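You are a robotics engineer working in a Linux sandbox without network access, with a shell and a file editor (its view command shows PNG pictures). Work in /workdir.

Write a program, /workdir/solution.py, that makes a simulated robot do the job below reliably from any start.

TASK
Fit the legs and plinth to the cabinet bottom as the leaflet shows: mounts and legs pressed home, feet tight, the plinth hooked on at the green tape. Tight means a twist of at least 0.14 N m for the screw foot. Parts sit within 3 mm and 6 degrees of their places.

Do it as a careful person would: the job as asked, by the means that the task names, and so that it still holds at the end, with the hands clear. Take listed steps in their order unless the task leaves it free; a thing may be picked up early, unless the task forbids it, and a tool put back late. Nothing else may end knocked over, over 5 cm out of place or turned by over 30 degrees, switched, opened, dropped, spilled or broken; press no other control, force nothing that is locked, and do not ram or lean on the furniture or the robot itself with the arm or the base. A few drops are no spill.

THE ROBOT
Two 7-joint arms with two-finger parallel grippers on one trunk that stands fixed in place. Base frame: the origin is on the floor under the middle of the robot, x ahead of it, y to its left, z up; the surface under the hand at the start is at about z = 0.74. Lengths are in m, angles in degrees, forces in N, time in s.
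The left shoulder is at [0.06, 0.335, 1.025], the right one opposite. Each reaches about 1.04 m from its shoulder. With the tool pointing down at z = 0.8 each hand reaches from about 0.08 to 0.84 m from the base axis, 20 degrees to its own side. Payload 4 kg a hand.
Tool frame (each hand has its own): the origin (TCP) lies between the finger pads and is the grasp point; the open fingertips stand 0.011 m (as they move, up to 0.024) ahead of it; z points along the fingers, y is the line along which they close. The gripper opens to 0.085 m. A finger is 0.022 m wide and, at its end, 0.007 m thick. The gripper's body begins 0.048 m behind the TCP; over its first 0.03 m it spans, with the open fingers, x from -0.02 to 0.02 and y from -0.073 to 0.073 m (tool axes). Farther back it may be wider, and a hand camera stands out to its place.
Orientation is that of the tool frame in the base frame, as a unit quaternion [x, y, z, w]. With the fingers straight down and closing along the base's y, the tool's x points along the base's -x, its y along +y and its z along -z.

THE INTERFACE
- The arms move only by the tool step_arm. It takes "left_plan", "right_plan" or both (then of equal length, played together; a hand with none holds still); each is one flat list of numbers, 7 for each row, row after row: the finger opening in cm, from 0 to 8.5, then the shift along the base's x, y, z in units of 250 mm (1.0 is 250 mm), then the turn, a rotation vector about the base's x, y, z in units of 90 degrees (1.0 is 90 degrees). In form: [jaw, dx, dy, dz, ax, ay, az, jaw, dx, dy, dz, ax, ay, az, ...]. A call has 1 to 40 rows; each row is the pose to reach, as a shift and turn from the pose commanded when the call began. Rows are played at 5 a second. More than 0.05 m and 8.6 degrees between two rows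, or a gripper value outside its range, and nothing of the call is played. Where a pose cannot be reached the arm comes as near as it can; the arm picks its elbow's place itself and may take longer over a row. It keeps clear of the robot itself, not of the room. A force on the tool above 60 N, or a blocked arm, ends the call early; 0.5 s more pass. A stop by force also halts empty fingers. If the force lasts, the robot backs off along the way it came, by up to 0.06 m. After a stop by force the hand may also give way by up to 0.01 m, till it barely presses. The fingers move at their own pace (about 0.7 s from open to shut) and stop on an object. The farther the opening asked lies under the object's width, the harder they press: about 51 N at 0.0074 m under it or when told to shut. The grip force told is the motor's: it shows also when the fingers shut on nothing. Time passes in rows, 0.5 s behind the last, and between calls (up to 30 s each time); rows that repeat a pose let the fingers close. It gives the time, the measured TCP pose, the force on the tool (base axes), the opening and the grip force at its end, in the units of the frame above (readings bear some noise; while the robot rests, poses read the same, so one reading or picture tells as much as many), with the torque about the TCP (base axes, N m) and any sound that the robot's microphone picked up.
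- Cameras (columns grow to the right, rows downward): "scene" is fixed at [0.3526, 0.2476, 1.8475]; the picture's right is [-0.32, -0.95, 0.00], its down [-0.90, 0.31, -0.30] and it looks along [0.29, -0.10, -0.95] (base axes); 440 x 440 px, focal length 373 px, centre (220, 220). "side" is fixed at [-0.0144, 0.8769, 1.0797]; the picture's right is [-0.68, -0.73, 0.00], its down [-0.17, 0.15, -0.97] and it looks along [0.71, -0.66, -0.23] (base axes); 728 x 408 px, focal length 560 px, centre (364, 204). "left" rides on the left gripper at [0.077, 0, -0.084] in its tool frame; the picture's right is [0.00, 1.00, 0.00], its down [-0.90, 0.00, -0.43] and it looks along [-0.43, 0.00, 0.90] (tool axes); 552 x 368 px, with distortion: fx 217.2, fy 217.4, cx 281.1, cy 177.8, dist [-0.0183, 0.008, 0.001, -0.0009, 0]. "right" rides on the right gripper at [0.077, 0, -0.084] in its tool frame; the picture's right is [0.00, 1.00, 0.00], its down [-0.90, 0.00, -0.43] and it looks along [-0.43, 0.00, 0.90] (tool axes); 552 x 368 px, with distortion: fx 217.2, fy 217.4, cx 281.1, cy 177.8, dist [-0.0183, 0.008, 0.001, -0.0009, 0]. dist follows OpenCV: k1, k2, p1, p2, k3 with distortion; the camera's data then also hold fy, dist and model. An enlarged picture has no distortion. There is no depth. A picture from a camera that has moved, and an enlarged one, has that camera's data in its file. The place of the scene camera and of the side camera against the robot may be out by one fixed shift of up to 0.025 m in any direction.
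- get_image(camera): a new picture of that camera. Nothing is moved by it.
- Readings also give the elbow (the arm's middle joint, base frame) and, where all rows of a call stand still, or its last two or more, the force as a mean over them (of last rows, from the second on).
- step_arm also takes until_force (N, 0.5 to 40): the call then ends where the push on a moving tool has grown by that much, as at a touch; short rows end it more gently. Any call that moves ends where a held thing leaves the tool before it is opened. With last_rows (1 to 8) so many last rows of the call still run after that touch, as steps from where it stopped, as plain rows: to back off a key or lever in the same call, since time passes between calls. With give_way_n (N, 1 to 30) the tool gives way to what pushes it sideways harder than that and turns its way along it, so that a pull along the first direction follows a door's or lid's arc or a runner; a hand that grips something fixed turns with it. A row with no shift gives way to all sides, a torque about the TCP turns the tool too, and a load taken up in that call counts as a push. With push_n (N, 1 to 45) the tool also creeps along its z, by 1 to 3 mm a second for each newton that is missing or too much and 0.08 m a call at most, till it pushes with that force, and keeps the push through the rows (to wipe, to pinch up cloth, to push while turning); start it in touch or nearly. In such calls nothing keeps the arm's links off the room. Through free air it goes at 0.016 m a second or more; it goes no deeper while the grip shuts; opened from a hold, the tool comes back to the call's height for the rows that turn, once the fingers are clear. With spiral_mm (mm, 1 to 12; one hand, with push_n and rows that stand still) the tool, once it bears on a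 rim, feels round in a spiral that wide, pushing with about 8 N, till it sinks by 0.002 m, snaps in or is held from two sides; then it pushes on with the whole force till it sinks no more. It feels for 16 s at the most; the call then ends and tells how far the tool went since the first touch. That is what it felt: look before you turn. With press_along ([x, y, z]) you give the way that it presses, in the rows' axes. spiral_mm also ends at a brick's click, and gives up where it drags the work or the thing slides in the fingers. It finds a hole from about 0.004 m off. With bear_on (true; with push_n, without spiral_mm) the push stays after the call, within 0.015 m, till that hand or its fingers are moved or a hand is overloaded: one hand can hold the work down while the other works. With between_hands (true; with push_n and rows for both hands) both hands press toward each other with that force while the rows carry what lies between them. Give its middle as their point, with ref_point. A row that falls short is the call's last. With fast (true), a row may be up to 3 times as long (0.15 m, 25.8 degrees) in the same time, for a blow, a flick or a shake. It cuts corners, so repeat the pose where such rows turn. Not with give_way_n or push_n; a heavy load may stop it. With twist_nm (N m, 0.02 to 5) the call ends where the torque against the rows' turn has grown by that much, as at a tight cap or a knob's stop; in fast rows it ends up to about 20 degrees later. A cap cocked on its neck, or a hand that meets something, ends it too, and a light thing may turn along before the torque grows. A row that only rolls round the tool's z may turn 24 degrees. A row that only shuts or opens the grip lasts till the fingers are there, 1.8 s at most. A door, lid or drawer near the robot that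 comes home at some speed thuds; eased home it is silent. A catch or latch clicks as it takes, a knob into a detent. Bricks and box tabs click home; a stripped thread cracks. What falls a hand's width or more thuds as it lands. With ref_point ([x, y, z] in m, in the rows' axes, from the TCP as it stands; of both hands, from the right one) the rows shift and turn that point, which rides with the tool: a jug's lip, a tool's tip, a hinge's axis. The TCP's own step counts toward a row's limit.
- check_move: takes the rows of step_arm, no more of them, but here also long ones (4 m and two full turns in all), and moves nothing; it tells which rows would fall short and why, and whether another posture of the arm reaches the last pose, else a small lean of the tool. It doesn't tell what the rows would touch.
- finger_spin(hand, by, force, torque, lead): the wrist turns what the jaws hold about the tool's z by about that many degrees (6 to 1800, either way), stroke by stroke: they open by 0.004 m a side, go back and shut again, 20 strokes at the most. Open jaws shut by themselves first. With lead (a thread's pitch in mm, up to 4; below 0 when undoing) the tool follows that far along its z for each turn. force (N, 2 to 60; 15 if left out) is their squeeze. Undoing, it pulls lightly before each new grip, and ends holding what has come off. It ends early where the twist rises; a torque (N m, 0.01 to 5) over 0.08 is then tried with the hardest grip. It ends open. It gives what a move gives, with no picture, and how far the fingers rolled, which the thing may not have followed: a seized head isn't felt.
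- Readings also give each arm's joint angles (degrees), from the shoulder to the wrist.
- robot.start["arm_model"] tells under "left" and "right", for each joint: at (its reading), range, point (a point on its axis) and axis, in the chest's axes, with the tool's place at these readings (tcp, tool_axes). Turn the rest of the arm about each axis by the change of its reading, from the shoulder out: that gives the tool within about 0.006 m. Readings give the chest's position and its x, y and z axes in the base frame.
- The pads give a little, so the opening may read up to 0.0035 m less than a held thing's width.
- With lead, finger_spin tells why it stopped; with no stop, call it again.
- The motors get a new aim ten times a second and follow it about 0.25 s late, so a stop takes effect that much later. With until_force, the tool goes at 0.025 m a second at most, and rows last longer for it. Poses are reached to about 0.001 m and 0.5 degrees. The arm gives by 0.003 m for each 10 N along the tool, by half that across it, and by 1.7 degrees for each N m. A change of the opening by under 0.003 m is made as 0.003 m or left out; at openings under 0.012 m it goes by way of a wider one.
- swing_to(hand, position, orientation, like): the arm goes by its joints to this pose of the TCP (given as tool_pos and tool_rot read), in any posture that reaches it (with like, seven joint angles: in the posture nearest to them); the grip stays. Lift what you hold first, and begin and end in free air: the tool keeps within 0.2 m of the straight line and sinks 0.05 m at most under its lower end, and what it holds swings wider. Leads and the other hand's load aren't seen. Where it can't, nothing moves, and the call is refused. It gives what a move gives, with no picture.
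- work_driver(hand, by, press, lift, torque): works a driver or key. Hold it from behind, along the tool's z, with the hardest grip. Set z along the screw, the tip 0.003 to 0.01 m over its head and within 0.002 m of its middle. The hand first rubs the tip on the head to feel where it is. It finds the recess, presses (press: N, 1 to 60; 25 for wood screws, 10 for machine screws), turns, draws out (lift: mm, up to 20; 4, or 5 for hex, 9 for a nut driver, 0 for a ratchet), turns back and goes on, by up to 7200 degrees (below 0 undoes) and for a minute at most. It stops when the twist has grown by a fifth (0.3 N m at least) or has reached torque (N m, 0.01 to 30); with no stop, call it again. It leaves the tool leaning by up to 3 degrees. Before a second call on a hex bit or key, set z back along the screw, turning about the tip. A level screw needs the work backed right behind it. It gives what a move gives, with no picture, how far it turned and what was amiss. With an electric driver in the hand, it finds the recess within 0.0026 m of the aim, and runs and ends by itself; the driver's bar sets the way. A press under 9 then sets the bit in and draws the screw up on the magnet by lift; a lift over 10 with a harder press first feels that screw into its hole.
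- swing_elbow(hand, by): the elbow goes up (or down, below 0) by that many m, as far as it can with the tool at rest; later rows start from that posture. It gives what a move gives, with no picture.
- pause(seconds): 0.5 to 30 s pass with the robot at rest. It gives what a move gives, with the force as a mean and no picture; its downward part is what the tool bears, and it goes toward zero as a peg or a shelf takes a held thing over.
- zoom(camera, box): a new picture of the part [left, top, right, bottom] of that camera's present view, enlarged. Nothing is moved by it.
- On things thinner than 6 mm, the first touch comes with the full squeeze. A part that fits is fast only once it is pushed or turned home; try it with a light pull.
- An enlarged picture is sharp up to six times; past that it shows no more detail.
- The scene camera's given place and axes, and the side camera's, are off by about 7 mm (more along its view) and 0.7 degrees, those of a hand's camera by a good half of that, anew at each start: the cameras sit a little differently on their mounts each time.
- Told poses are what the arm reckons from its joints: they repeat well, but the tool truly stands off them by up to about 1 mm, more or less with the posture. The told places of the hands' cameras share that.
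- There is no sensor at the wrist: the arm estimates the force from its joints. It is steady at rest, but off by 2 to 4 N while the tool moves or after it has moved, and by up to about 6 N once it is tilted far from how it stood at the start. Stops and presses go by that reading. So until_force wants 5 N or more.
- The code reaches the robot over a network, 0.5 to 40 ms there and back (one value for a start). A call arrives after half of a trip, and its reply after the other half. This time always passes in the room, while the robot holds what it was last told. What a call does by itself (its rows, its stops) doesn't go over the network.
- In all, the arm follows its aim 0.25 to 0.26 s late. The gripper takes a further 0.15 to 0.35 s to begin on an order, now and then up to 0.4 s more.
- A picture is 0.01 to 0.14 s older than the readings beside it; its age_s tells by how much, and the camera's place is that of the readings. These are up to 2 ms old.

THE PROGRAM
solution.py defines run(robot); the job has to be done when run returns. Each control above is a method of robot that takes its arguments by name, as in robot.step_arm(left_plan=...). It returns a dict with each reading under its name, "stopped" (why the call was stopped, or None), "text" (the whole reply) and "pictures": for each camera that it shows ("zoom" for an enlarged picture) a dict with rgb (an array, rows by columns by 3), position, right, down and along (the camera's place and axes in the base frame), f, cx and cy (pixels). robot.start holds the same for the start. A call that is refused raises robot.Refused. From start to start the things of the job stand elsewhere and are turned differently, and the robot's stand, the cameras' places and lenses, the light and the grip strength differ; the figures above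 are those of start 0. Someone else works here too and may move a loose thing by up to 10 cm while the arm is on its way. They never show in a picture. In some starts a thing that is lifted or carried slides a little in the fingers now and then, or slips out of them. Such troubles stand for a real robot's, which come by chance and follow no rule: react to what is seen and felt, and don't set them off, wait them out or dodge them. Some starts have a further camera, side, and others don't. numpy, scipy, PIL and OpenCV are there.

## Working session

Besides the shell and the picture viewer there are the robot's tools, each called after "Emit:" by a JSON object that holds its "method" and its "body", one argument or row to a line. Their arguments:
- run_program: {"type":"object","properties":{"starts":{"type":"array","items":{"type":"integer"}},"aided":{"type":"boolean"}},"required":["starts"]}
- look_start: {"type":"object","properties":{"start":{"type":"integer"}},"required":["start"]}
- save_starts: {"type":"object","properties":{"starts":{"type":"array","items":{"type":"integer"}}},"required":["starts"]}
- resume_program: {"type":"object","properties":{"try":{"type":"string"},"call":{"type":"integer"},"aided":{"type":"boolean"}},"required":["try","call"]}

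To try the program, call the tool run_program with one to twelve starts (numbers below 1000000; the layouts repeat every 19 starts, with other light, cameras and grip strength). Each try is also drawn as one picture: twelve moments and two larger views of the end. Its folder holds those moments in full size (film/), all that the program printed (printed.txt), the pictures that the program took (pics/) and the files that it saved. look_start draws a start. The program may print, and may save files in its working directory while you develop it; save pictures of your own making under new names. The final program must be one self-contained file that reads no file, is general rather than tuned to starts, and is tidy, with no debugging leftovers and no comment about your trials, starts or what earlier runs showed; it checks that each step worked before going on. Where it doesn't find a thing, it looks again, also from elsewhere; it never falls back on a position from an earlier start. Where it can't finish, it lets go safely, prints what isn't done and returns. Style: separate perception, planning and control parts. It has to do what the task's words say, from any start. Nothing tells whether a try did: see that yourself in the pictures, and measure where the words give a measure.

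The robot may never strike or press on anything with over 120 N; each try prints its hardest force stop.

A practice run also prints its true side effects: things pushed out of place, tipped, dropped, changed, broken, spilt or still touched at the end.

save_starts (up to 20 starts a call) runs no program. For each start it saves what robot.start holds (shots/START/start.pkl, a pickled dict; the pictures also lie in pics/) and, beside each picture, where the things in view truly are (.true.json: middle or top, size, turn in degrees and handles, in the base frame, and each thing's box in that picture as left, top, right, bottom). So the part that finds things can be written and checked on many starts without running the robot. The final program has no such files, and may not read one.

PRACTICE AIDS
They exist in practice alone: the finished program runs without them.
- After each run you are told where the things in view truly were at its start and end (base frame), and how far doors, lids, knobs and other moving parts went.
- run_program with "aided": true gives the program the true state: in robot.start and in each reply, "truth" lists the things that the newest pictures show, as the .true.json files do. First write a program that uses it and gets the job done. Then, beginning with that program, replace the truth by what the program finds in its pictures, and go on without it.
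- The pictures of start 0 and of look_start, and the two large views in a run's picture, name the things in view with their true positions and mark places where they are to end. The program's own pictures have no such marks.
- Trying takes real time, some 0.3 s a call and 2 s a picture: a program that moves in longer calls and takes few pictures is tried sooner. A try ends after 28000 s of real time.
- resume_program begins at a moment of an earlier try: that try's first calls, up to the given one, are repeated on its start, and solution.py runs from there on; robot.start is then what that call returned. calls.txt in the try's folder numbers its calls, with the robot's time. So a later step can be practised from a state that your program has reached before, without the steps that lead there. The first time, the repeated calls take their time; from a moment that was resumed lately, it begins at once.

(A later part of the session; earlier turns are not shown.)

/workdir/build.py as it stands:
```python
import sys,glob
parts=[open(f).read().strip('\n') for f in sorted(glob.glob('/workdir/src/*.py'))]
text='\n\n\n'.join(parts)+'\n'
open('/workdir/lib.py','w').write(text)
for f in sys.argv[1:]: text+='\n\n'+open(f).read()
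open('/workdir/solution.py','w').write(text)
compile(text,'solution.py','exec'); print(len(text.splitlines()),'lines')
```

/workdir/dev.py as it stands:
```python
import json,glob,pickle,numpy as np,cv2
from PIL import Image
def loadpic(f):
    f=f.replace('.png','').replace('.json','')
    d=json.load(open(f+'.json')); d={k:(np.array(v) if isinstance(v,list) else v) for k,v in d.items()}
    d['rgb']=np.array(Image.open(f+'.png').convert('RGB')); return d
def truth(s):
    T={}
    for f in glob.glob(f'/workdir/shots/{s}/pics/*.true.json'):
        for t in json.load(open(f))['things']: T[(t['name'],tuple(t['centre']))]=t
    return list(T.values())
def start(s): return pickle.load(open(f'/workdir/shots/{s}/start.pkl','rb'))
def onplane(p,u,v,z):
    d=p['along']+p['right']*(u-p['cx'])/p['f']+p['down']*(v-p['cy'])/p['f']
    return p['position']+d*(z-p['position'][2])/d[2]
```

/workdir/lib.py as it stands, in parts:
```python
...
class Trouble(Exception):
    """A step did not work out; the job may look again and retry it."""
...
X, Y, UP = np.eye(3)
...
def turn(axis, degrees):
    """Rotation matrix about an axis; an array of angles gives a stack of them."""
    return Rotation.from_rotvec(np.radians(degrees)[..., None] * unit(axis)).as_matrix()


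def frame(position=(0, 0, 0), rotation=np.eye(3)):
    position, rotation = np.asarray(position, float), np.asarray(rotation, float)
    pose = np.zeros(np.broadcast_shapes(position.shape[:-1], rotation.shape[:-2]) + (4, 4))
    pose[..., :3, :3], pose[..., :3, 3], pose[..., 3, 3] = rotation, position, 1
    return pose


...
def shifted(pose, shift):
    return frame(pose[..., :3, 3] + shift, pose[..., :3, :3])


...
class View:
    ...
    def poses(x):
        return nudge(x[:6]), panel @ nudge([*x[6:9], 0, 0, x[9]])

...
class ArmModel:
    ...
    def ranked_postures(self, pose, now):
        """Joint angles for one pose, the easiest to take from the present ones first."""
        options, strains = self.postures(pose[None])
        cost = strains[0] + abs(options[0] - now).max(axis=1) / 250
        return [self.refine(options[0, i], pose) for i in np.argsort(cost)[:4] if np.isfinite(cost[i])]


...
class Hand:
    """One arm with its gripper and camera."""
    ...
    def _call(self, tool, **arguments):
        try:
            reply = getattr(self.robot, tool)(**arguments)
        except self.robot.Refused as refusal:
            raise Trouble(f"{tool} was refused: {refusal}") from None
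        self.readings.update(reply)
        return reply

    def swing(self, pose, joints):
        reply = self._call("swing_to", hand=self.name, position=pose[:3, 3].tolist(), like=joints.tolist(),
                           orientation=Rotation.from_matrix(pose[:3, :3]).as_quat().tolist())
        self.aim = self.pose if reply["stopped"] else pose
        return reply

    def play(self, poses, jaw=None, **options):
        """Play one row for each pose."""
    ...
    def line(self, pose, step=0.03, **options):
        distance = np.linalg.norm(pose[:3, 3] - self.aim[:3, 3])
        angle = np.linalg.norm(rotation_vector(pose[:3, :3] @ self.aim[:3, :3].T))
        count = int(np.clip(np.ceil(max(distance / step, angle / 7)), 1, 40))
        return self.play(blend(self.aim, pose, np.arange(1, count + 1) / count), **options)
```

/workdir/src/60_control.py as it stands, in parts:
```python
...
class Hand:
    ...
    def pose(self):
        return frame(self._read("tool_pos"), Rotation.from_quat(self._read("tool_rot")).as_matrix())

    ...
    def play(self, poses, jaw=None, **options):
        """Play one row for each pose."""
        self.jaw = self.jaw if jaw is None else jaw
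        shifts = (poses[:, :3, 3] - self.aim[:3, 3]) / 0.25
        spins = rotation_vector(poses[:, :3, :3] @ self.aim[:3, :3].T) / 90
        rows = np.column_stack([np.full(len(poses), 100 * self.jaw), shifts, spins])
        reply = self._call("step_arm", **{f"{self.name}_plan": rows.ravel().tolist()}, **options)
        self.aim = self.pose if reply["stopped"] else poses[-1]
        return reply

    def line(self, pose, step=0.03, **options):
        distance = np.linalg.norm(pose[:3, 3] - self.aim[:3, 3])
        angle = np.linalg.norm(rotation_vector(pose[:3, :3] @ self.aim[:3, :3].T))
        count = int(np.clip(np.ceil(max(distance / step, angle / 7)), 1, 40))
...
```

View /workdir/start0/pics/000_scene.png

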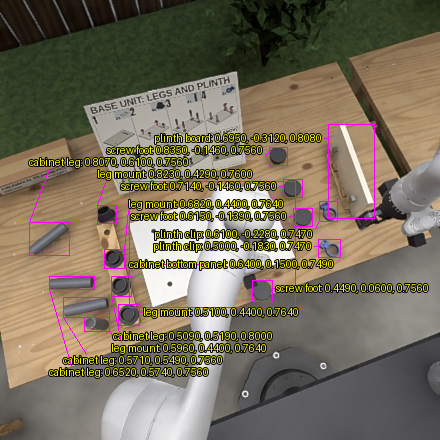

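```bash
cd /workdir; ls view | head -50; python3 -c "
from dev import *
for t in truth(0): print(t)
s=start(0); print(s.keys())
"
```

```text
a.png
b.png
c.png
{'name': 'cabinet bottom panel', 'centre': [0.64, 0.15, 0.749], 'size': [0.44, 0.264, 0.018], 'yaw': -90.0, 'tilt': 0, 'foot_top_z': [0.74, 0.758], 'box': [145, 114, 456, 256]}
{'name': 'plinth clip', 'centre': [0.5, -0.183, 0.747], 'size': [0.06, 0.04, 0.014], 'yaw': 33.0, 'tilt': 0, 'foot_top_z': [0.74, 0.754], 'box': [43, 88, 97, 133]}
{'name': 'plinth clip', 'centre': [0.61, -0.228, 0.747], 'size': [0.06, 0.04, 0.014], 'yaw': 9.0, 'tilt': 0, 'foot_top_z': [0.74, 0.754], 'box': [49, 160, 91, 197]}
{'name': 'plinth board', 'centre': [0.695, -0.312, 0.808], 'size': [0.026, 0.26, 0.125], 'yaw': -97.0, 'tilt': 0, 'foot_top_z': [0.746, 0.871], 'box': [-8, 152, 68, 336]}
{'name': 'leg mount', 'centre': [0.51, 0.44, 0.764], 'size': [0.058, 0.058, 0.04], 'yaw': -90.0, 'tilt': 0, 'foot_top_z': [0.744, 0.784], 'box': [482, 95, 541, 138]}
{'name': 'cabinet leg', 'centre': [0.509, 0.519, 0.8], 'size': [0.032, 0.032, 0.12], 'yaw': -142.0, 'tilt': 0, 'foot_top_z': [0.74, 0.86], 'box': [538, 104, 566, 130]}
{'name': 'screw foot', 'centre': [0.449, 0.06, 0.756], 'size': [0.056, 0.056, 0.033], 'yaw': 10.0, 'tilt': 0, 'foot_top_z': [0.74, 0.773], 'box': [207, 42, 254, 93]}
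{'name': 'leg mount', 'centre': [0.596, 0.44, 0.764], 'size': [0.058, 0.058, 0.04], 'yaw': -90.0, 'tilt': 0, 'foot_top_z': [0.744, 0.784], 'box': [461, 155, 511, 192]}
{'name': 'cabinet leg', 'centre': [0.571, 0.549, 0.756], 'size': [0.032, 0.032, 0.12], 'yaw': -98.0, 'tilt': 90, 'foot_top_z': [0.74, 0.772], 'box': [510, 143, 566, 170]}
{'name': 'screw foot', 'centre': [0.615, -0.139, 0.756], 'size': [0.056, 0.056, 0.033], 'yaw': -71.0, 'tilt': 0, 'foot_top_z': [0.74, 0.773], 'box': [95, 168, 140, 204]}
{'name': 'leg mount', 'centre': [0.682, 0.44, 0.764], 'size': [0.058, 0.058, 0.04], 'yaw': -90.0, 'tilt': 0, 'foot_top_z': [0.744, 0.784], 'box': [443, 203, 487, 237]}
{'name': 'cabinet leg', 'centre': [0.652, 0.574, 0.756], 'size': [0.032, 0.032, 0.12], 'yaw': 74.0, 'tilt': 90, 'foot_top_z': [0.74, 0.772], 'box': [506, 185, 566, 218]}
{'name': 'screw foot', 'centre': [0.714, -0.146, 0.756], 'size': [0.056, 0.056, 0.033], 'yaw': 179.0, 'tilt': 0, 'foot_top_z': [0.74, 0.773], 'box': [112, 217, 151, 250]}
{'name': 'leg mount', 'centre': [0.823, 0.429, 0.76], 'size': [0.058, 0.058, 0.04], 'yaw': -95.0, 'tilt': 28, 'foot_top_z': [0.727, 0.794], 'box': [436, 267, 447, 276]}
{'name': 'cabinet leg', 'centre': [0.807, 0.61, 0.756], 'size': [0.032, 0.032, 0.12], 'yaw': 113.0, 'tilt': 90, 'foot_top_z': [0.74, 0.772], 'box': [484, 252, 567, 285]}
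{'name': 'screw foot', 'centre': [0.835, -0.146, 0.756], 'size': [0.056, 0.056, 0.033], 'yaw': -127.0, 'tilt': 0, 'foot_top_z': [0.74, 0.773]}
dict_keys(['stopped', 'text', 'clock', 'left_tool_pos', 'left_tool_rot', 'left_wrist_force', 'left_ft_torque', 'left_width', 'left_grasp_force', 'left_joint angles', 'left_elbow', 'right_tool_pos', 'right_tool_rot', 'right_wrist_force', 'right_ft_torque', 'right_width', 'right_grasp_force', 'right_joint angles', 'right_elbow', 'chest position', 'chest axes', 'pictures', 'arm_model'])
```

```bash
cd /workdir; cat > exp/common.py <<'EOF'
import pickle, time
np.set_printoptions(precision=4,suppress=True,linewidth=200)
DOWN=turn(Y,180)
class E:
    def __init__(s,robot):
        s.robot=robot; s.rd=dict(robot.start); s.H={h:Hand(robot,h,s.rd) for h in('left','right')}
    def z(s,cam,box): return s.robot.zoom(camera=cam,box=[float(b) for b in box])
    def go(s,h,T):
        qs=s.H[h].arm.ranked_postures(T,s.H[h].joints)
        if not qs: print('unreachable',h,T[:3,3]); return False
        try: s.H[h].swing(T,qs[0]); return True
        except Trouble as e: print(e); return False
    def park(s,h):
        k=1 if h=='left' else -1
        return s.go(h,frame([0.25,0.68*k,1.08],turn(UP,180+k*50)@DOWN))
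    def jaw(s,h,w):
        return s.H[h].play(s.H[h].aim[None],w)
    def show(s,h,tag,r,full=False):
        t=r['text']
        extra=[l for l in t.split('\n') if not any(l.startswith(p) for p in('left_','right_','clock','chest'))]
        print(tag,'| t',r['clock'],'pos',r[h+'_tool_pos'],'F',r[h+'_wrist_force'],'M',r[h+'_ft_torque'],'w',r[h+'_width'],'g',r[h+'_grasp_force'],'| stop',r['stopped'],'|',' / '.join(extra)[:600])
        if full: print({k:v for k,v in r.items() if k not in('pictures','truth','text','arm_model')})
    def truth(s,name,near,cam='scene'):
        r=s.z(cam,[0,0,440,440] if cam=='scene' else [0,0,552,368])
        T=[t for t in r.get('truth',[]) if name in t['name']]
        if not T: print('  not seen',name); return
        t=min(T,key=lambda t:np.linalg.norm(np.array(t['centre'])-near)); print('  truth',{k:v for k,v in t.items() if k not in('box','size')}); return t
EOF
cat > exp/e1.py <<'EOF'
def run(robot):
    e=E(robot); L=e.H['left']; R=e.H['right']
    e.park('right')
    hole=np.array([0.555,-0.005,0.758])
    Rm=turn(UP,180)@DOWN
    Rm=DOWN
    e.go('left',frame([0.596,0.44,0.93],Rm)); e.jaw('left',0.06)
    e.show('left','down',L.line(frame([0.596,0.44,0.787],Rm)))
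    e.show('left','grip',e.jaw('left',0.03),True)
    e.show('left','lift',L.line(frame([0.596,0.44,0.90],Rm)))
    e.truth('mount',[0.596,0.44,0.88],'left')
    e.show('left','over',L.line(frame(hole+[0.002,0.001,0.14],Rm)))
    e.show('left','over',L.line(frame(hole+[0.002,0.001,0.03+0.013+0.004],Rm)))
    e.truth('mount',hole,'left')
    e.show('left','touch',L.line(shifted(L.aim,[0,0,-0.02]),step=0.002,until_force=6),True)
    e.show('left','spiral',L.play(np.repeat(L.aim[None],5,0),push_n=20,spiral_mm=4),True)
    e.truth('mount',hole,'left')
    L.aim=L.pose
    e.show('left','push',L.play(np.repeat(L.aim[None],10,0),push_n=45),True)
    e.truth('mount',hole,'left')
    L.aim=L.pose
    e.show('left','pause',L._call('pause',seconds=0.5))
    e.show('left','pull',L.line(shifted(L.aim,[0,0,0.004]),step=0.001))
    e.truth('mount',hole,'left')
    e.show('left','open',e.jaw('left',0.06))
    L.line(shifted(L.aim,[0,0,0.17]))
    e.truth('mount',hole,'left')
    # standing leg
    L.line(frame([0.509,0.519,0.96],Rm))
    e.show('left','down',L.line(frame([0.509,0.519,0.85],Rm)))
    e.show('left','grip',e.jaw('left',0.02))
    L.line(frame([0.509,0.519,0.97],Rm))
    L.line(frame(hole+[0,0,0.21],Rm))
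    L.line(frame(hole+[0.001,0.001,0.027+0.11+0.005],Rm))
    e.truth('leg',hole+[0,0,0.1],'left')
    e.show('left','touch',L.line(shifted(L.aim,[0,0,-0.03]),step=0.002,until_force=6))
    e.show('left','spiral',L.play(np.repeat(L.aim[None],5,0),push_n=20,spiral_mm=4))
    e.truth('cabinet leg',hole+[0,0,0.1],'left')
    L.aim=L.pose
    e.show('left','push',L.play(np.repeat(L.aim[None],10,0),push_n=45))
    L.aim=L.pose
    e.truth('cabinet leg',hole+[0,0,0.1],'left')
    e.show('left','pull',L.line(shifted(L.aim,[0,0,0.004]),step=0.001))
    e.show('left','open',e.jaw('left',0.06))
    L.line(shifted(L.aim,[0,0,0.1]))
    e.truth('cabinet leg',hole+[0,0,0.1],'left')
    e.park('left')
EOF
python3 build.py exp/common.py exp/e1.py
```

```text
705 lines
```

Emit:
{"method": "run_program", "body": {
  "starts": [0],
  "aided": true
}}

```text
start 0: the program ran to its end; ended at 72 s after 38 calls; force stops 0; side effects: none; picture: runs/007_start0/film.png
truly, at the start (base frame, m): cabinet bottom panel middle [0.64, 0.15, 0.749], turned -90.0 degrees; plinth clip middle [0.5, -0.183, 0.747], turned 33.0 degrees; plinth clip middle [0.61, -0.228, 0.747], turned 9.0 degrees; plinth board middle [0.695, -0.312, 0.808], turned -97.0 degrees; leg mount middle [0.51, 0.44, 0.764], turned -90.0 degrees; cabinet leg middle [0.509, 0.519, 0.8], turned -142.0 degrees; screw foot middle [0.449, 0.06, 0.756], turned 10.0 degrees; leg mount middle [0.596, 0.44, 0.764], turned -90.0 degrees; cabinet leg middle [0.571, 0.549, 0.756], turned -98.0 degrees; screw foot middle [0.615, -0.139, 0.756], turned -71.0 degrees; leg mount middle [0.682, 0.44, 0.764], turned -90.0 degrees; cabinet leg middle [0.652, 0.574, 0.756], turned 74.0 degrees; screw foot middle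 [0.714, -0.146, 0.756], turned 179.0 degrees; leg mount middle [0.823, 0.429, 0.76], turned -95.0 degrees; cabinet leg middle [0.807, 0.61, 0.756], turned 113.0 degrees; screw foot middle [0.835, -0.146, 0.756], turned -127.0 degrees
truly, at the end (base frame, m): cabinet bottom panel middle [0.64, 0.15, 0.749], turned -90.0 degrees; plinth clip middle [0.5, -0.183, 0.747], turned 33.0 degrees; plinth clip middle [0.61, -0.228, 0.747], turned 9.0 degrees; plinth board middle [0.695, -0.312, 0.808], turned -97.0 degrees; leg mount middle [0.51, 0.44, 0.764], turned -90.0 degrees; cabinet leg middle [0.555, -0.005, 0.823], turned -142.0 degrees; screw foot middle [0.449, 0.06, 0.756], turned 10.0 degrees; leg mount middle [0.555, -0.005, 0.766], turned -90.0 degrees; cabinet leg middle [0.571, 0.549, 0.756], turned -98.0 degrees; screw foot middle [0.615, -0.139, 0.756], turned -71.0 degrees; leg mount middle [0.682, 0.44, 0.764], turned -90.0 degrees; cabinet leg middle [0.652, 0.574, 0.756], turned 74.0 degrees; screw foot middle [0.714, -0.146, 0.756], turned 179.0 degrees; leg mount middle [0.823, 0.429, 0.76], turned -95.0 degrees; cabinet leg middle [0.807, 0.61, 0.756], turned 113.0 degrees; screw foot middle [0.835, -0.146, 0.756], turned -127.0 degrees
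h {'name': 'leg mount', 'centre': [0.555, -0.005, 0.766], 'yaw': -90.0, 'tilt': 0, 'foot_top_z': [0.746, 0.786]}
down | t 42.7 pos [0.5085, 0.5195, 0.8236] F [-0.6, 0.0, -0.3] M [-0.04, 0.07, 0.12] w 0.0605 g 0.0 | stop None | left joints allow a turn about the tool's z of: [20.0, -360.0]
grip | t 44.0 pos [0.5085, 0.5195, 0.8237] F [-1.1, -0.1, 0.1] M [-0.06, 0.02, 0.12] w 0.0317 g 51.1 | stop None | left joints allow a turn about the tool's z of: [20.0, -360.0]
  truth {'name': 'cabinet leg', 'centre': [0.556, -0.004, 0.85], 'yaw': -142.0, 'tilt': 0, 'foot_top_z': [0.789, 0.91]}
touch | t 54.1 pos [0.5543, -0.0049, 0.8675] F [-0.8, -1.0, 0.8] M [-0.15, 0.21, 0.04] w 0.0317 g 50.4 | stop stopped in row 7 (left hand): the force on the tool changed by as much as was asked; the commanded pose now lies on the row's line, as far along as the tool got | left joints allow a turn about the tool's z of: [60.0, -350.0] / stopped in row 7 (left hand): the force on the tool changed by as much as was asked; the commanded pose now lies on the row's line, as far along as the tool got
spiral | t 57.2 pos [0.5543, -0.0059, 0.8481] F [-0.4, 0.4, 2.3] M [-0.05, 0.03, 0.1] w 0.0317 g 50.7 | stop stopped in row 5 (left hand): it sank and bears again, or is held from two sides; the commanded pose is now the measured one | left joints allow a turn about the tool's z of: [60.0, -350.0] / the left tool went since the first touch: [-0.0006, -0.0009, -0.0193] / stopped in row 5 (left hand): it sank and bears again, or is held from two sides; the commanded pose is now the measured one
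  truth {'name': 'cabinet leg', 'centre': [0.555, -0.005, 0.824], 'yaw': -142.0, 'tilt': 1, 'foot_top_z': [0.764, 0.885]}
push | t 59.8 pos [0.5539, -0.0053, 0.8466] F [-13.4, 11.6, 45.1] M [0.04, 0.5, 0.05] w 0.0317 g 51.0 | stop None | left joints allow a turn about the tool's z of: [60.0, -350.0] / heard: snap
  truth {'name': 'cabinet leg', 'centre': [0.555, -0.005, 0.823], 'yaw': -142.0, 'tilt': 0, 'foot_top_z': [0.763, 0.883]}
pull | t 61.3 pos [0.5539, -0.0053, 0.8466] F [-12.0, 10.2, 38.9] M [-0.02, 0.41, 0.01] w 0.0317 g 50.5 | stop None | left joints allow a turn about the tool's z of: [60.0, -350.0]
open | t 63.5 pos [0.5538, -0.0051, 0.8466] F [0.0, 0.0, 0.2] M [-0.06, 0.0, 0.07] w 0.0605 g 0.0 | stop None | left joints allow a turn about the tool's z of: [60.0, -350.0]
  truth {'name': 'cabinet leg', 'centre': [0.555, -0.005, 0.823], 'yaw': -142.0, 'tilt': 0, 'foot_top_z': [0.763, 0.883]}
```

```bash
cd /workdir; cat runs/007_start0/printed.txt | cut -c1-900
```

```text
down | t 12.4 pos [0.5959, 0.4393, 0.7868] F [-0.4, 0.8, 2.2] M [-0.12, 0.01, 0.11] w 0.0605 g 0.0 | stop None | left joints allow a turn about the tool's z of: [30.0, -360.0]
grip | t 13.8 pos [0.5957, 0.4395, 0.7869] F [-0.4, 0.8, 2.0] M [-0.12, 0.02, 0.13] w 0.04 g 45.4 | stop None | left joints allow a turn about the tool's z of: [30.0, -360.0]
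{'stopped': None, 'clock': 13.8, 'left_tool_pos': [0.5957, 0.4395, 0.7869], 'left_tool_rot': [0.002, 1.0, -0.001, 0.001], 'left_wrist_force': [-0.4, 0.8, 2.0], 'left_mean force': [-0.41, 0.87, 2.1], 'left_ft_torque': [-0.12, 0.02, 0.13], 'left_width': 0.04, 'left_grasp_force': 45.4, 'left_joint angles': [-37.6, 59.8, -51.1, 82.7, 49.6, 61.6, 156.6], 'left_elbow': [0.3409, 0.5561, 1.241], 'right_tool_pos': [0.2505, -0.68, 1.0798], 'right_tool_rot': [0.907, -0.421, -0.002, 0.002], 'right_wrist_force': [-1.8, 0.8, 0.3], 'right_mean force': [-1.72, 0.71, 0.09], 'right_ft_torque': [-0.04, -0.2, 0.07], 'right_width': 0.0851, 'right_grasp_force': 0.0, 'right_joint angles': [-61.3, 12.0, 0.1, 86.6, 0.3, 81.4, 11.6], 'right_elbow': [0.097, -0.4092, 1.436], "left joints allow a turn about the tool's z of": [30.0, -360.0], 'chest position': [0.0001, 0.0001, 1.0247], 'chest axes': [[1.0, 0.0, 0.0], 
lift | t 15.1 pos [0.5958, 0.4401, 0.9004] F [-0.7, 1.1, -0.9] M [-0.15, -0.02, -0.01] w 0.04 g 44.8 | stop None | left joints allow a turn about the tool's z of: [20.0, -360.0]
  truth {'name': 'leg mount', 'centre': [0.596, 0.44, 0.878], 'yaw': -90.0, 'tilt': 0, 'foot_top_z': [0.857, 0.898]}
over | t 18.7 pos [0.5573, -0.0043, 0.8977] F [-1.0, 0.5, 0.5] M [-0.14, -0.01, 0.1] w 0.04 g 44.8 | stop None | left joints allow a turn about the tool's z of: [60.0, -340.0]
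over | t 20.0 pos [0.5567, -0.004, 0.8051] F [-0.7, -1.1, 1.3] M [0.03, 0.07, 0.11] w 0.04 g 44.8 | stop None | left joints allow a turn about the tool's z of: [60.0, -350.0]
  truth {'name': 'leg mount', 'centre': [0.557, -0.004, 0.782], 'yaw': -90.0, 'tilt': 0, 'foot_top_z': [0.762, 0.803]}
touch | t 21.8 pos [0.5564, -0.0044, 0.8007] F [-0.5, -0.5, 2.5] M [0.07, -0.09, 0.05] w 0.04 g 45.3 | stop stopped in row 6 (left hand): the force on the tool changed by as much as was asked; the commanded pose now lies on the row's line, as far along as the tool got | left joints allow a turn about the tool's z of: [60.0, -350.0] / stopped in row 6 (left hand): the force on the tool changed by as much as was asked; the commanded pose now lies on the row's line, as far along as the tool got
{'stopped': "stopped in row 6 (left hand): the force on the tool changed by as much as was asked; the commanded pose now lies on the row's line, as far along as the tool got", 'clock': 21.8, 'left_tool_pos': [0.5564, -0.0044, 0.8007], 'left_tool_rot': [0.002, 1.0, -0.002, 0.001], 'left_wrist_force': [-0.5, -0.5, 2.5], 'left_ft_torque': [0.07, -0.09, 0.05], 'left_width': 0.04, 'left_grasp_force': 45.3, 'left_joint angles': [12.8, 62.0, -48.1, 69.1, 45.3, 67.3, 118.6], 'left_elbow': [0.4221, 0.256, 1.2269], 'right_tool_pos': [0.2504, -0.68, 1.0799], 'right_tool_rot': [0.907, -0.421, -0.002, 0.002], 'right_wrist_force': [-1.7, -0.1, -0.4], 'right_ft_torque': [0.05, -0.23, 0.04], 'right_width': 0.0851, 'right_grasp_force': 0.0, 'right_joint angles': [-61.3, 12.0, 0.1, 86.6, 0.3, 81.4, 11.6], 'right_elbow': [0.097, -0.4092, 1.436], "left joints allow a turn about the tool's z of": [60.0, -350
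spiral | t 26.7 pos [0.5543, -0.0051, 0.7886] F [-0.3, 0.7, 2.1] M [-0.21, -0.19, 0.08] w 0.04 g 45.4 | stop stopped in row 5 (left hand): it sank and bears again, or is held from two sides; the commanded pose is now the measured one | left joints allow a turn about the tool's z of: [60.0, -350.0] / the left tool went since the first touch: [-0.0025, -0.0005, -0.0119] / heard: snap / stopped in row 5 (left hand): it sank and bears again, or is held from two sides; the commanded pose is now the measured one
{'stopped': 'stopped in row 5 (left hand): it sank and bears again, or is held from two sides; the commanded pose is now the measured one', 'clock': 26.7, 'left_tool_pos': [0.5543, -0.0051, 0.7886], 'left_tool_rot': [0.0, 1.0, 0.0, 0.003], 'left_wrist_force': [-0.3, 0.7, 2.1], 'left_mean force': [-1.46, 0.77, 9.22], 'left_ft_torque': [-0.21, -0.19, 0.08], 'left_width': 0.04, 'left_grasp_force': 45.4, 'left_joint angles': [13.2, 62.5, -47.1, 70.1, 45.7, 65.7, 117.6], 'left_elbow': [0.4229, 0.252, 1.2231], 'right_tool_pos': [0.2504, -0.68, 1.0798], 'right_tool_rot': [0.907, -0.421, -0.002, 0.002], 'right_wrist_force': [-2.0, -0.6, 0.4], 'right_mean force': [-1.7, -0.09, -0.43], 'right_ft_torque': [0.08, -0.32, 0.01], 'right_width': 0.0851, 'right_grasp_force': 0.0, 'right_joint angles': [-61.3, 12.0, 0.1, 86.6, 0.3, 81.4, 11.6], 'right_elbow': [0.097, -0.4092, 1.436], "left joints allow a 
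  truth {'name': 'leg mount', 'centre': [0.555, -0.005, 0.766], 'yaw': -90.0, 'tilt': 0, 'foot_top_z': [0.746, 0.786]}
push | t 29.3 pos [0.5552, -0.0052, 0.7856] F [-12.0, 10.3, 45.0] M [0.05, 0.18, 0.11] w 0.04 g 46.0 | stop None | left joints allow a turn about the tool's z of: [70.0, -350.0]
{'stopped': None, 'clock': 29.3, 'left_tool_pos': [0.5552, -0.0052, 0.7856], 'left_tool_rot': [-0.001, 1.0, 0.0, 0.004], 'left_wrist_force': [-12.0, 10.3, 45.0], 'left_mean force': [-9.8, 8.61, 34.8], 'left_ft_torque': [0.05, 0.18, 0.11], 'left_width': 0.04, 'left_grasp_force': 46.0, 'left_joint angles': [13.4, 62.8, -46.7, 70.0, 45.8, 65.2, 117.5], 'left_elbow': [0.4238, 0.2509, 1.2208], 'right_tool_pos': [0.2494, -0.6797, 1.0804], 'right_tool_rot': [0.907, -0.421, -0.001, 0.002], 'right_wrist_force': [-1.8, -0.4, 0.2], 'right_mean force': [-1.91, -0.43, 0.36], 'right_ft_torque': [0.06, -0.3, -0.01], 'right_width': 0.0851, 'right_grasp_force': 0.1, 'right_joint angles': [-61.3, 12.0, 0.1, 86.6, 0.3, 81.4, 11.6], 'right_elbow': [0.097, -0.4092, 1.436], "left joints allow a turn about the tool's z of": [70.0, -350.0], 'chest position': [-0.001, 0.0003, 1.0248], 'chest axes': [[1.0, 0.0, 0
  truth {'name': 'leg mount', 'centre': [0.555, -0.005, 0.766], 'yaw': -90.0, 'tilt': 0, 'foot_top_z': [0.746, 0.786]}
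pause | t 30.4 pos [0.5551, -0.0052, 0.7856] F [-11.2, 10.3, 44.6] M [0.0, 0.31, 0.16] w 0.04 g 46.5 | stop None | 
pull | t 31.9 pos [0.5552, -0.0052, 0.7856] F [-9.6, 8.7, 38.5] M [-0.01, 0.22, 0.13] w 0.04 g 45.6 | stop None | left joints allow a turn about the tool's z of: [70.0, -350.0]
  truth {'name': 'leg mount', 'centre': [0.555, -0.005, 0.766], 'yaw': -90.0, 'tilt': 0, 'foot_top_z': [0.746, 0.786]}
open | t 33.9 pos [0.5551, -0.0051, 0.7855] F [-0.9, 0.3, 1.5] M [-0.09, -0.13, 0.1] w 0.0605 g 0.0 | stop None | left joints allow a turn about the tool's z of: [60.0, -350.0]
  truth {'name': 'leg mount', 'centre': [0.555, -0.005, 0.766], 'yaw': -90.0, 'tilt': 0, 'foot_top_z': [0.746, 0.786]}
down | t 42.7 pos [0.5085, 0.5195, 0.8236] F [-0.6, 0.0, -0.3] M [-0.04, 0.07, 0.12] w 0.0605 g 0.0 | stop None | left joints allow a turn about the tool's z of: [20.0, -360.0]
grip | t 44.0 pos [0.5085, 0.5195, 0.8237] F [-1.1, -0.1, 0.1] M [-0.06, 0.02, 0.12] w 0.0317 g 51.1 | stop None | left joints allow a turn about the tool's z of: [20.0, -360.0]
  truth {'name': 'cabinet leg', 'centre': [0.556, -0.004, 0.85], 'yaw': -142.0, 'tilt': 0, 'foot_top_z': [0.789, 0.91]}
touch | t 54.1 pos [0.5543, -0.0049, 0.8675] F [-0.8, -1.0, 0.8] M [-0.15, 0.21, 0.04] w 0.0317 g 50.4 | stop stopped in row 7 (left hand): the force on the tool changed by as much as was asked; the commanded pose now lies on the row's line, as far along as the tool got | left joints allow a turn about the tool's z of: [60.0, -350.0] / stopped in row 7 (left hand): the force on the tool changed by as much as was asked; the commanded pose now lies on the row's line, as far along as the tool got
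spiral | t 57.2 pos [0.5543, -0.0059, 0.8481] F [-0.4, 0.4, 2.3] M [-0.05, 0.03, 0.1] w 0.0317 g 50.7 | stop stopped in row 5 (left hand): it sank and bears again, or is held from two sides; the commanded pose is now the measured one | left joints allow a turn about the tool's z of: [60.0, -350.0] / the left tool went since the first touch: [-0.0006, -0.0009, -0.0193] / stopped in row 5 (left hand): it sank and bears again, or is held from two sides; the commanded pose is now the measured one
  truth {'name': 'cabinet leg', 'centre': [0.555, -0.005, 0.824], 'yaw': -142.0, 'tilt': 1, 'foot_top_z': [0.764, 0.885]}
push | t 59.8 pos [0.5539, -0.0053, 0.8466] F [-13.4, 11.6, 45.1] M [0.04, 0.5, 0.05] w 0.0317 g 51.0 | stop None | left joints allow a turn about the tool's z of: [60.0, -350.0] / heard: snap
  truth {'name': 'cabinet leg', 'centre': [0.555, -0.005, 0.823], 'yaw': -142.0, 'tilt': 0, 'foot_top_z': [0.763, 0.883]}
pull | t 61.3 pos [0.5539, -0.0053, 0.8466] F [-12.0, 10.2, 38.9] M [-0.02, 0.41, 0.01] w 0.0317 g 50.5 | stop None | left joints allow a turn about the tool's z of: [60.0, -350.0]
open | t 63.5 pos [0.5538, -0.0051, 0.8466] F [0.0, 0.0, 0.2] M [-0.06, 0.0, 0.07] w 0.0605 g 0.0 | stop None | left joints allow a turn about the tool's z of: [60.0, -350.0]
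  truth {'name': 'cabinet leg', 'centre': [0.555, -0.005, 0.823], 'yaw': -142.0, 'tilt': 0, 'foot_top_z': [0.763, 0.883]}
```

```bash
cd /workdir; tail -3 runs/007_start0/calls.txt; python3 - <<'EOF'
import re
s=open('exp/common.py').read()
s=s.replace("extra=[l for l in t.split('\\n') if not any(l.startswith(p) for p in('left_','right_','clock','chest'))]","extra=[l for l in t.split('\\n') if not any(l.startswith(p) for p in('left_','right_','clock','chest','left joints','right joints','stopped in'))]")
s=s.replace("'| stop',r['stopped'],","'| stop',(r['stopped'] or '')[:150],")
open('exp/common.py','w').write(s)
EOF
cat > exp/e2.py <<'EOF'
def run(robot):
    e=E(robot); L=e.H['left']; R=e.H['right']
    hole=np.array([0.555,-0.005,0.758])
    ring=np.array([0.5,-0.183,0])-0.01*turn(UP,33)@X
    Rm=turn(UP,33)@DOWN
    e.go('right',frame(ring+[0,0,0.9],Rm)); e.jaw('right',0.06)
    e.show('right','down',R.line(frame(ring+[0,0,0.7655],Rm)))
    e.show('right','grip',e.jaw('right',0.03))
    R.line(frame(ring+[0,0,0.95],Rm))
    Rm=turn(UP,-90)@DOWN
    R.line(frame(hole+[0,0,0.19],Rm))
    R.line(frame(hole+[0,0,0.156],Rm))
    e.truth('clip',hole+[0,0,0.13],'right')
    e.show('right','slide',R.line(frame(hole+[0,0,0.088],Rm),step=0.004,until_force=8))
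    e.truth('clip',hole+[0,0,0.1],'right')
    e.show('right','open',e.jaw('right',0.06))
    e.show('right','pause',R._call('pause',seconds=1))
    R.line(shifted(R.aim,[0,0,0.12]))
    e.truth('clip',hole+[0,0,0.05],'right')
    foot=np.array([0.615,-0.139,0]); Rm=DOWN
    R.line(frame(foot+[0,0,0.95],Rm),jaw=0.08)
    R.line(frame(foot+[0,0,0.775],Rm))
    e.show('right','grip',e.jaw('right',0.045))
    R.line(frame(foot+[0,0,0.95],Rm))
    R.line(frame(hole+[0,0,0.19],Rm))
    R.line(frame(hole+[0,0,0.165],Rm))
    e.truth('foot',hole+[0,0,0.15],'right')
    e.show('right','touch',R.line(shifted(R.aim,[0,0,-0.03]),step=0.002,until_force=6))
    e.truth('foot',hole+[0,0,0.15],'right')
    for i in range(8):
        r=R._call('finger_spin',hand='right',by=180,torque=0.2,lead=2.0); e.show('right','spin',r)
        e.truth('foot',hole+[0,0,0.15],'right')
EOF
python3 build.py exp/common.py exp/e2.py
```

```text
36 65.6 s step_arm
37 65.6 s zoom
38 72.0 s swing_to
690 lines
```

Emit:
{"method": "resume_program", "body": {
  "try": "runs/007_start0",
  "call": 38,
  "aided": true
}}

```text
start 0: the program ran to its end; ended at 131 s after 39 calls; force stops 0; side effects: none; picture: runs/008_start0/film.png
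truly, at the start (base frame, m): cabinet bottom panel middle [0.64, 0.15, 0.749], turned -90.0 degrees; plinth clip middle [0.5, -0.183, 0.747], turned 33.0 degrees; plinth clip middle [0.61, -0.228, 0.747], turned 9.0 degrees; plinth board middle [0.695, -0.312, 0.808], turned -97.0 degrees; leg mount middle [0.51, 0.44, 0.764], turned -90.0 degrees; cabinet leg middle [0.509, 0.519, 0.8], turned -142.0 degrees; screw foot middle [0.449, 0.06, 0.756], turned 10.0 degrees; leg mount middle [0.596, 0.44, 0.764], turned -90.0 degrees; cabinet leg middle [0.571, 0.549, 0.756], turned -98.0 degrees; screw foot middle [0.615, -0.139, 0.756], turned -71.0 degrees; leg mount middle [0.682, 0.44, 0.764], turned -90.0 degrees; cabinet leg middle [0.652, 0.574, 0.756], turned 74.0 degrees; screw foot middle [0.714, -0.146, 0.756], turned 179.0 degrees; leg mount middle [0.823, 0.429, 0.76], turned -95.0 degrees; cabinet leg middle [0.807, 0.61, 0.756], turned 113.0 degrees; screw foot middle [0.835, -0.146, 0.756], turned -127.0 degrees
truly, at the end (base frame, m): cabinet bottom panel middle [0.64, 0.15, 0.749], turned -90.0 degrees; plinth clip middle [0.512, -0.11, 0.759], turned 52.0 degrees; plinth clip middle [0.61, -0.228, 0.747], turned 9.0 degrees; plinth board middle [0.695, -0.312, 0.808], turned -97.0 degrees; leg mount middle [0.51, 0.44, 0.764], turned -90.0 degrees; cabinet leg middle [0.555, -0.005, 0.823], turned -142.0 degrees; screw foot middle [0.449, 0.06, 0.756], turned 10.0 degrees; leg mount middle [0.555, -0.005, 0.766], turned -90.0 degrees; cabinet leg middle [0.571, 0.549, 0.756], turned -98.0 degrees; screw foot middle [0.615, -0.139, 0.756], turned -71.0 degrees; leg mount middle [0.682, 0.44, 0.764], turned -90.0 degrees; cabinet leg middle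 [0.652, 0.574, 0.756], turned 74.0 degrees; screw foot middle [0.714, -0.146, 0.756], turned 179.0 degrees; leg mount middle [0.823, 0.429, 0.76], turned -95.0 degrees; cabinet leg middle [0.807, 0.61, 0.756], turned 113.0 degrees; screw foot middle [0.835, -0.146, 0.756], turned -127.0 degrees
nothing
  truth {'name': 'screw foot', 'centre': [0.449, 0.06, 0.756], 'yaw': 10.0, 'tilt': 0, 'foot_top_z': [0.74, 0.773]}
spin | t 118.0 pos [0.5199, -0.1057, 0.8939] F [-0.7, 0.6, 1.8] M [0.01, 0.01, 0.19] w 0.0 g 40.5 | stop the jaws are shut, and hold nothing | fingers rolled: 0.0 / strokes: 0 / stopped: the jaws are shut, and hold nothing
  truth {'name': 'screw foot', 'centre': [0.449, 0.06, 0.756], 'yaw': 10.0, 'tilt': 0, 'foot_top_z': [0.74, 0.773]}
spin | t 120.1 pos [0.5199, -0.1057, 0.8939] F [-0.6, 0.8, 1.6] M [-0.01, 0.02, 0.19] w 0.0 g 40.9 | stop the jaws are shut, and hold nothing | fingers rolled: 0.0 / strokes: 0 / stopped: the jaws are shut, and hold nothing
  truth {'name': 'screw foot', 'centre': [0.449, 0.06, 0.756], 'yaw': 10.0, 'tilt': 0, 'foot_top_z': [0.74, 0.773]}
spin | t 122.1 pos [0.5199, -0.1057, 0.8939] F [-0.8, 0.8, 1.6] M [-0.01, 0.0, 0.19] w 0.0 g 40.7 | stop the jaws are shut, and hold nothing | fingers rolled: 0.0 / strokes: 0 / stopped: the jaws are shut, and hold nothing
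  truth {'name': 'screw foot', 'centre': [0.449, 0.06, 0.756], 'yaw': 10.0, 'tilt': 0, 'foot_top_z': [0.74, 0.773]}
spin | t 124.2 pos [0.5199, -0.1057, 0.8939] F [-0.9, 0.9, 1.7] M [-0.02, -0.01, 0.19] w 0.0 g 40.7 | stop the jaws are shut, and hold nothing | fingers rolled: 0.0 / strokes: 0 / stopped: the jaws are shut, and hold nothing
  truth {'name': 'screw foot', 'centre': [0.449, 0.06, 0.756], 'yaw': 10.0, 'tilt': 0, 'foot_top_z': [0.74, 0.773]}
spin | t 126.3 pos [0.5199, -0.1057, 0.8939] F [-0.7, 0.9, 1.7] M [-0.02, 0.01, 0.2] w 0.0 g 40.8 | stop the jaws are shut, and hold nothing | fingers rolled: 0.0 / strokes: 0 / stopped: the jaws are shut, and hold nothing
  truth {'name': 'screw foot', 'centre': [0.449, 0.06, 0.756], 'yaw': 10.0, 'tilt': 0, 'foot_top_z': [0.74, 0.773]}
spin | t 128.4 pos [0.5199, -0.1057, 0.8939] F [-0.7, 0.9, 1.6] M [-0.02, 0.01, 0.19] w 0.0 g 40.7 | stop the jaws are shut, and hold nothing | fingers rolled: 0.0 / strokes: 0 / stopped: the jaws are shut, and hold nothing
  truth {'name': 'screw foot', 'centre': [0.449, 0.06, 0.756], 'yaw': 10.0, 'tilt': 0, 'foot_top_z': [0.74, 0.773]}
spin | t 130.5 pos [0.5199, -0.1057, 0.8939] F [-0.8, 0.6, 1.9] M [0.01, 0.0, 0.19] w 0.0 g 41.5 | stop the jaws are shut, and hold nothing | fingers rolled: 0.0 / strokes: 0 / stopped: the jaws are shut, and hold nothing
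  truth {'name': 'screw foot', 'centre': [0.449, 0.06, 0.756], 'yaw': 10.0, 'tilt': 0, 'foot_top_z': [0.74, 0.773]}
```

```bash
cd /workdir; head -22 runs/008_start0/printed.txt | cut -c1-300; cat runs/008_start0/calls.txt | tail -45 | head -20
```

```text
down | t 83.4 pos [0.4914, -0.1883, 0.7647] F [-1.6, 0.3, -0.2] M [-0.04, -0.18, 0.02] w 0.0605 g 0.2 | stop  | 
grip | t 84.8 pos [0.4913, -0.1883, 0.7663] F [-1.3, 0.8, 0.8] M [-0.14, -0.15, 0.03] w 0.04 g 46.1 | stop  | 
  truth {'name': 'plinth clip', 'centre': [0.529, -0.11, 0.895], 'yaw': -22.0, 'tilt': 0, 'foot_top_z': [0.888, 0.902]}
slide | t 94.8 pos [0.52, -0.1053, 0.8461] F [-0.9, 0.1, 0.6] M [0.02, -0.02, 0.18] w 0.04 g 45.8 | stop  | 
  truth {'name': 'plinth clip', 'centre': [0.529, -0.109, 0.827], 'yaw': -22.0, 'tilt': 0, 'foot_top_z': [0.82, 0.834]}
open | t 96.0 pos [0.5201, -0.1054, 0.8472] F [-0.8, 0.1, 1.1] M [0.05, 0.04, 0.11] w 0.0605 g 0.1 | stop  | 
pause | t 97.5 pos [0.5201, -0.1054, 0.8471] F [-0.9, 0.0, 1.0] M [0.06, 0.04, 0.1] w 0.0605 g 0.0 | stop  | 
  truth {'name': 'plinth clip', 'centre': [0.512, -0.11, 0.759], 'yaw': 52.0, 'tilt': 90, 'foot_top_z': [0.734, 0.784]}
grip | t 105.3 pos [0.581, -0.241, 0.7794] F [-1.9, 0.7, 9.0] M [-0.72, -0.04, -0.02] w 0.0451 g 0.0 | stop  | 
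  truth {'name': 'screw foot', 'centre': [0.449, 0.06, 0.756], 'yaw': 10.0, 'tilt': 0, 'foot_top_z': [0.74, 0.773]}
touch | t 113.2 pos [0.5199, -0.1057, 0.8939] F [-0.8, 0.5, 1.5] M [0.02, -0.01, 0.19] w 0.0451 g 0.0 | stop  | 
  truth {'name': 'screw foot', 'centre': [0.449, 0.06, 0.756], 'yaw': 10.0, 'tilt': 0, 'foot_top_z': [0.74, 0.773]}
spin | t 115.9 pos [0.5199, -0.1057, 0.8939] F [-0.8, 0.6, 1.7] M [0.02, 0.0, 0.19] w 0.0 g 40.7 | stop the jaws are shut, and hold nothing | fingers rolled: 0.0 / strokes: 0 / stopped: the jaws are shut, and hold nothing
  truth {'name': 'screw foot', 'centre': [0.449, 0.06, 0.756], 'yaw': 10.0, 'tilt': 0, 'foot_top_z': [0.74, 0.773]}
spin | t 118.0 pos [0.5199, -0.1057, 0.8939] F [-0.7, 0.6, 1.8] M [0.01, 0.01, 0.19] w 0.0 g 40.5 | stop the jaws are shut, and hold nothing | fingers rolled: 0.0 / strokes: 0 / stopped: the jaws are shut, and hold nothing
  truth {'name': 'screw foot', 'centre': [0.449, 0.06, 0.756], 'yaw': 10.0, 'tilt': 0, 'foot_top_z': [0.74, 0.773]}
spin | t 120.1 pos [0.5199, -0.1057, 0.8939] F [-0.6, 0.8, 1.6] M [-0.01, 0.02, 0.19] w 0.0 g 40.9 | stop the jaws are shut, and hold nothing | fingers rolled: 0.0 / strokes: 0 / stopped: the jaws are shut, and hold nothing
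  truth {'name': 'screw foot', 'centre': [0.449, 0.06, 0.756], 'yaw': 10.0, 'tilt': 0, 'foot_top_z': [0.74, 0.773]}
spin | t 122.1 pos [0.5199, -0.1057, 0.8939] F [-0.8, 0.8, 1.6] M [-0.01, 0.0, 0.19] w 0.0 g 40.7 | stop the jaws are shut, and hold nothing | fingers rolled: 0.0 / strokes: 0 / stopped: the jaws are shut, and hold nothing
  truth {'name': 'screw foot', 'centre': [0.449, 0.06, 0.756], 'yaw': 10.0, 'tilt': 0, 'foot_top_z': [0.74, 0.773]}
spin | t 124.2 pos [0.5199, -0.1057, 0.8939] F [-0.9, 0.9, 1.7] M [-0.02, -0.01, 0.19] w 0.0 g 40.7 | stop the jaws are shut, and hold nothing | fingers rolled: 0.0 / strokes: 0 / stopped: the jaws are shut, and hold nothing
  truth {'name': 'screw foot', 'centre': [0.449, 0.06, 0.756], 'yaw': 10.0, 'tilt': 0, 'foot_top_z': [0.74, 0.773]}
33 59.8 s zoom
34 61.3 s step_arm
35 63.5 s step_arm
36 65.6 s step_arm
37 65.6 s zoom
38 72.0 s swing_to
39 80.6 s swing_to
40 81.9 s step_arm
41 83.4 s step_arm
42 84.8 s step_arm
43 86.9 s step_arm
44 89.7 s step_arm
45 90.6 s step_arm
46 90.7 s zoom
47 94.8 s step_arm
48 94.8 s zoom
49 96.0 s step_arm
50 97.5 s pause
51 99.0 s step_arm
52 99.1 s zoom
```

View /workdir/runs/008_start0/film.png

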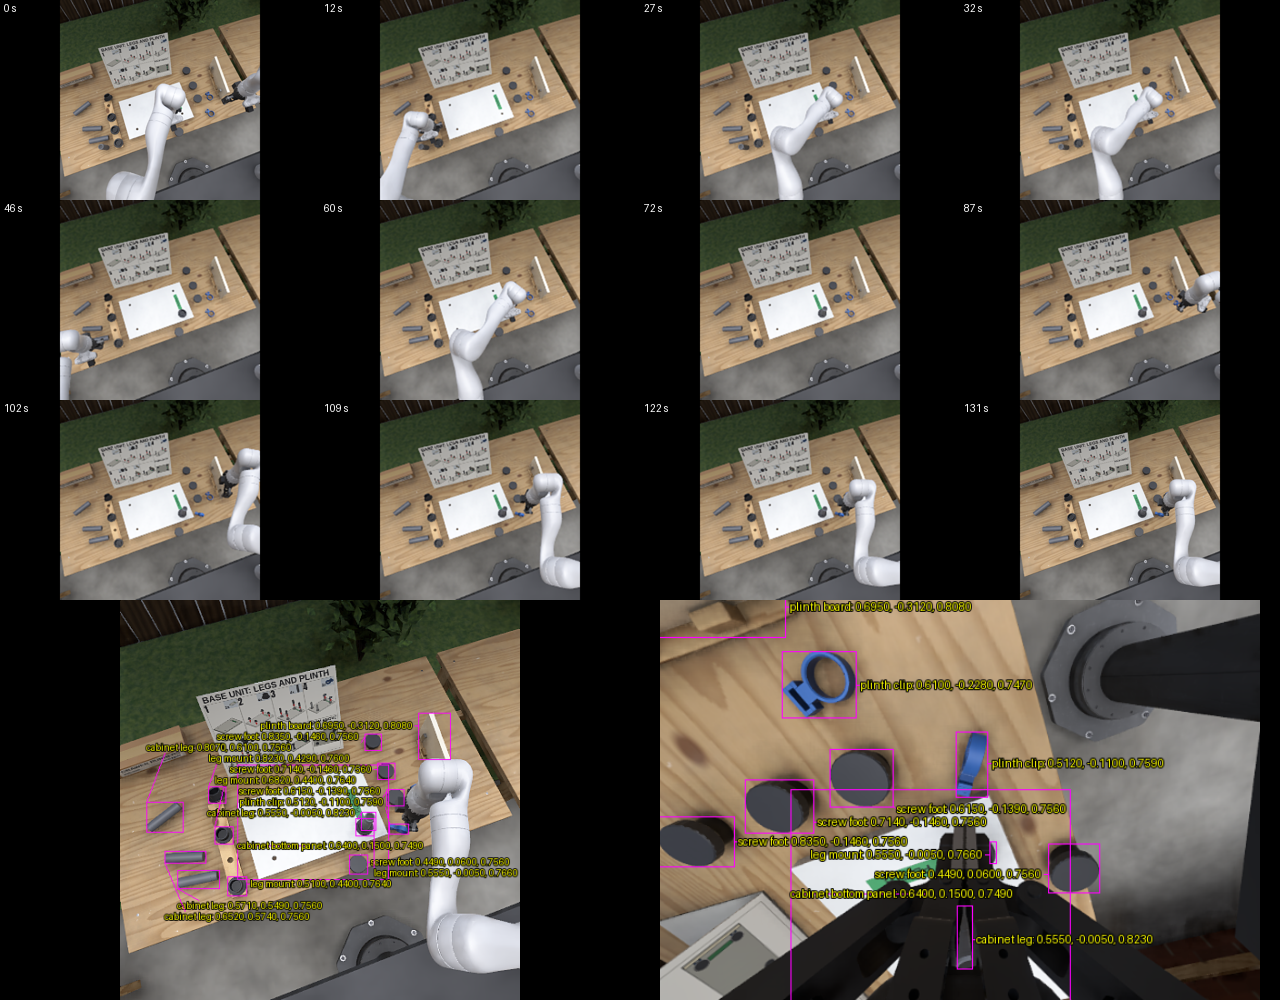

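```bash
cd /workdir
python3 - <<'EOF'
s=open('/workdir/src/60_control.py').read()
s=s.replace("""        self.aim = self.pose if reply["stopped"] else poses[-1]
        return reply

    def line""","""        self.aim = self.pose if reply["stopped"] else poses[-1]
        if not options and np.linalg.norm(self.pose[:3, 3] - self.aim[:3, 3]) > 0.01:
            raise Trouble("fell short: " + reply["text"])
        return reply

    def line""")
open('/workdir/src/60_control.py','w').write(s)
s=open('/workdir/exp/e2.py').read()
s=s.replace("R.line(frame(hole+[0,0,0.19],Rm))\n    R.line(frame(hole+[0,0,0.156],Rm))","e.go('right',frame(hole+[0,0,0.19],Rm))\n    R.line(frame(hole+[0,0,0.156],Rm))")
s=s.replace("R.line(frame(foot+[0,0,0.95],Rm),jaw=0.08)","e.go('right',frame(foot+[0,0,0.95],Rm)); e.jaw('right',0.08)")
open('/workdir/exp/e2.py','w').write(s)
EOF
python3 build.py exp/common.py exp/e2.py
```

```text
692 lines
```

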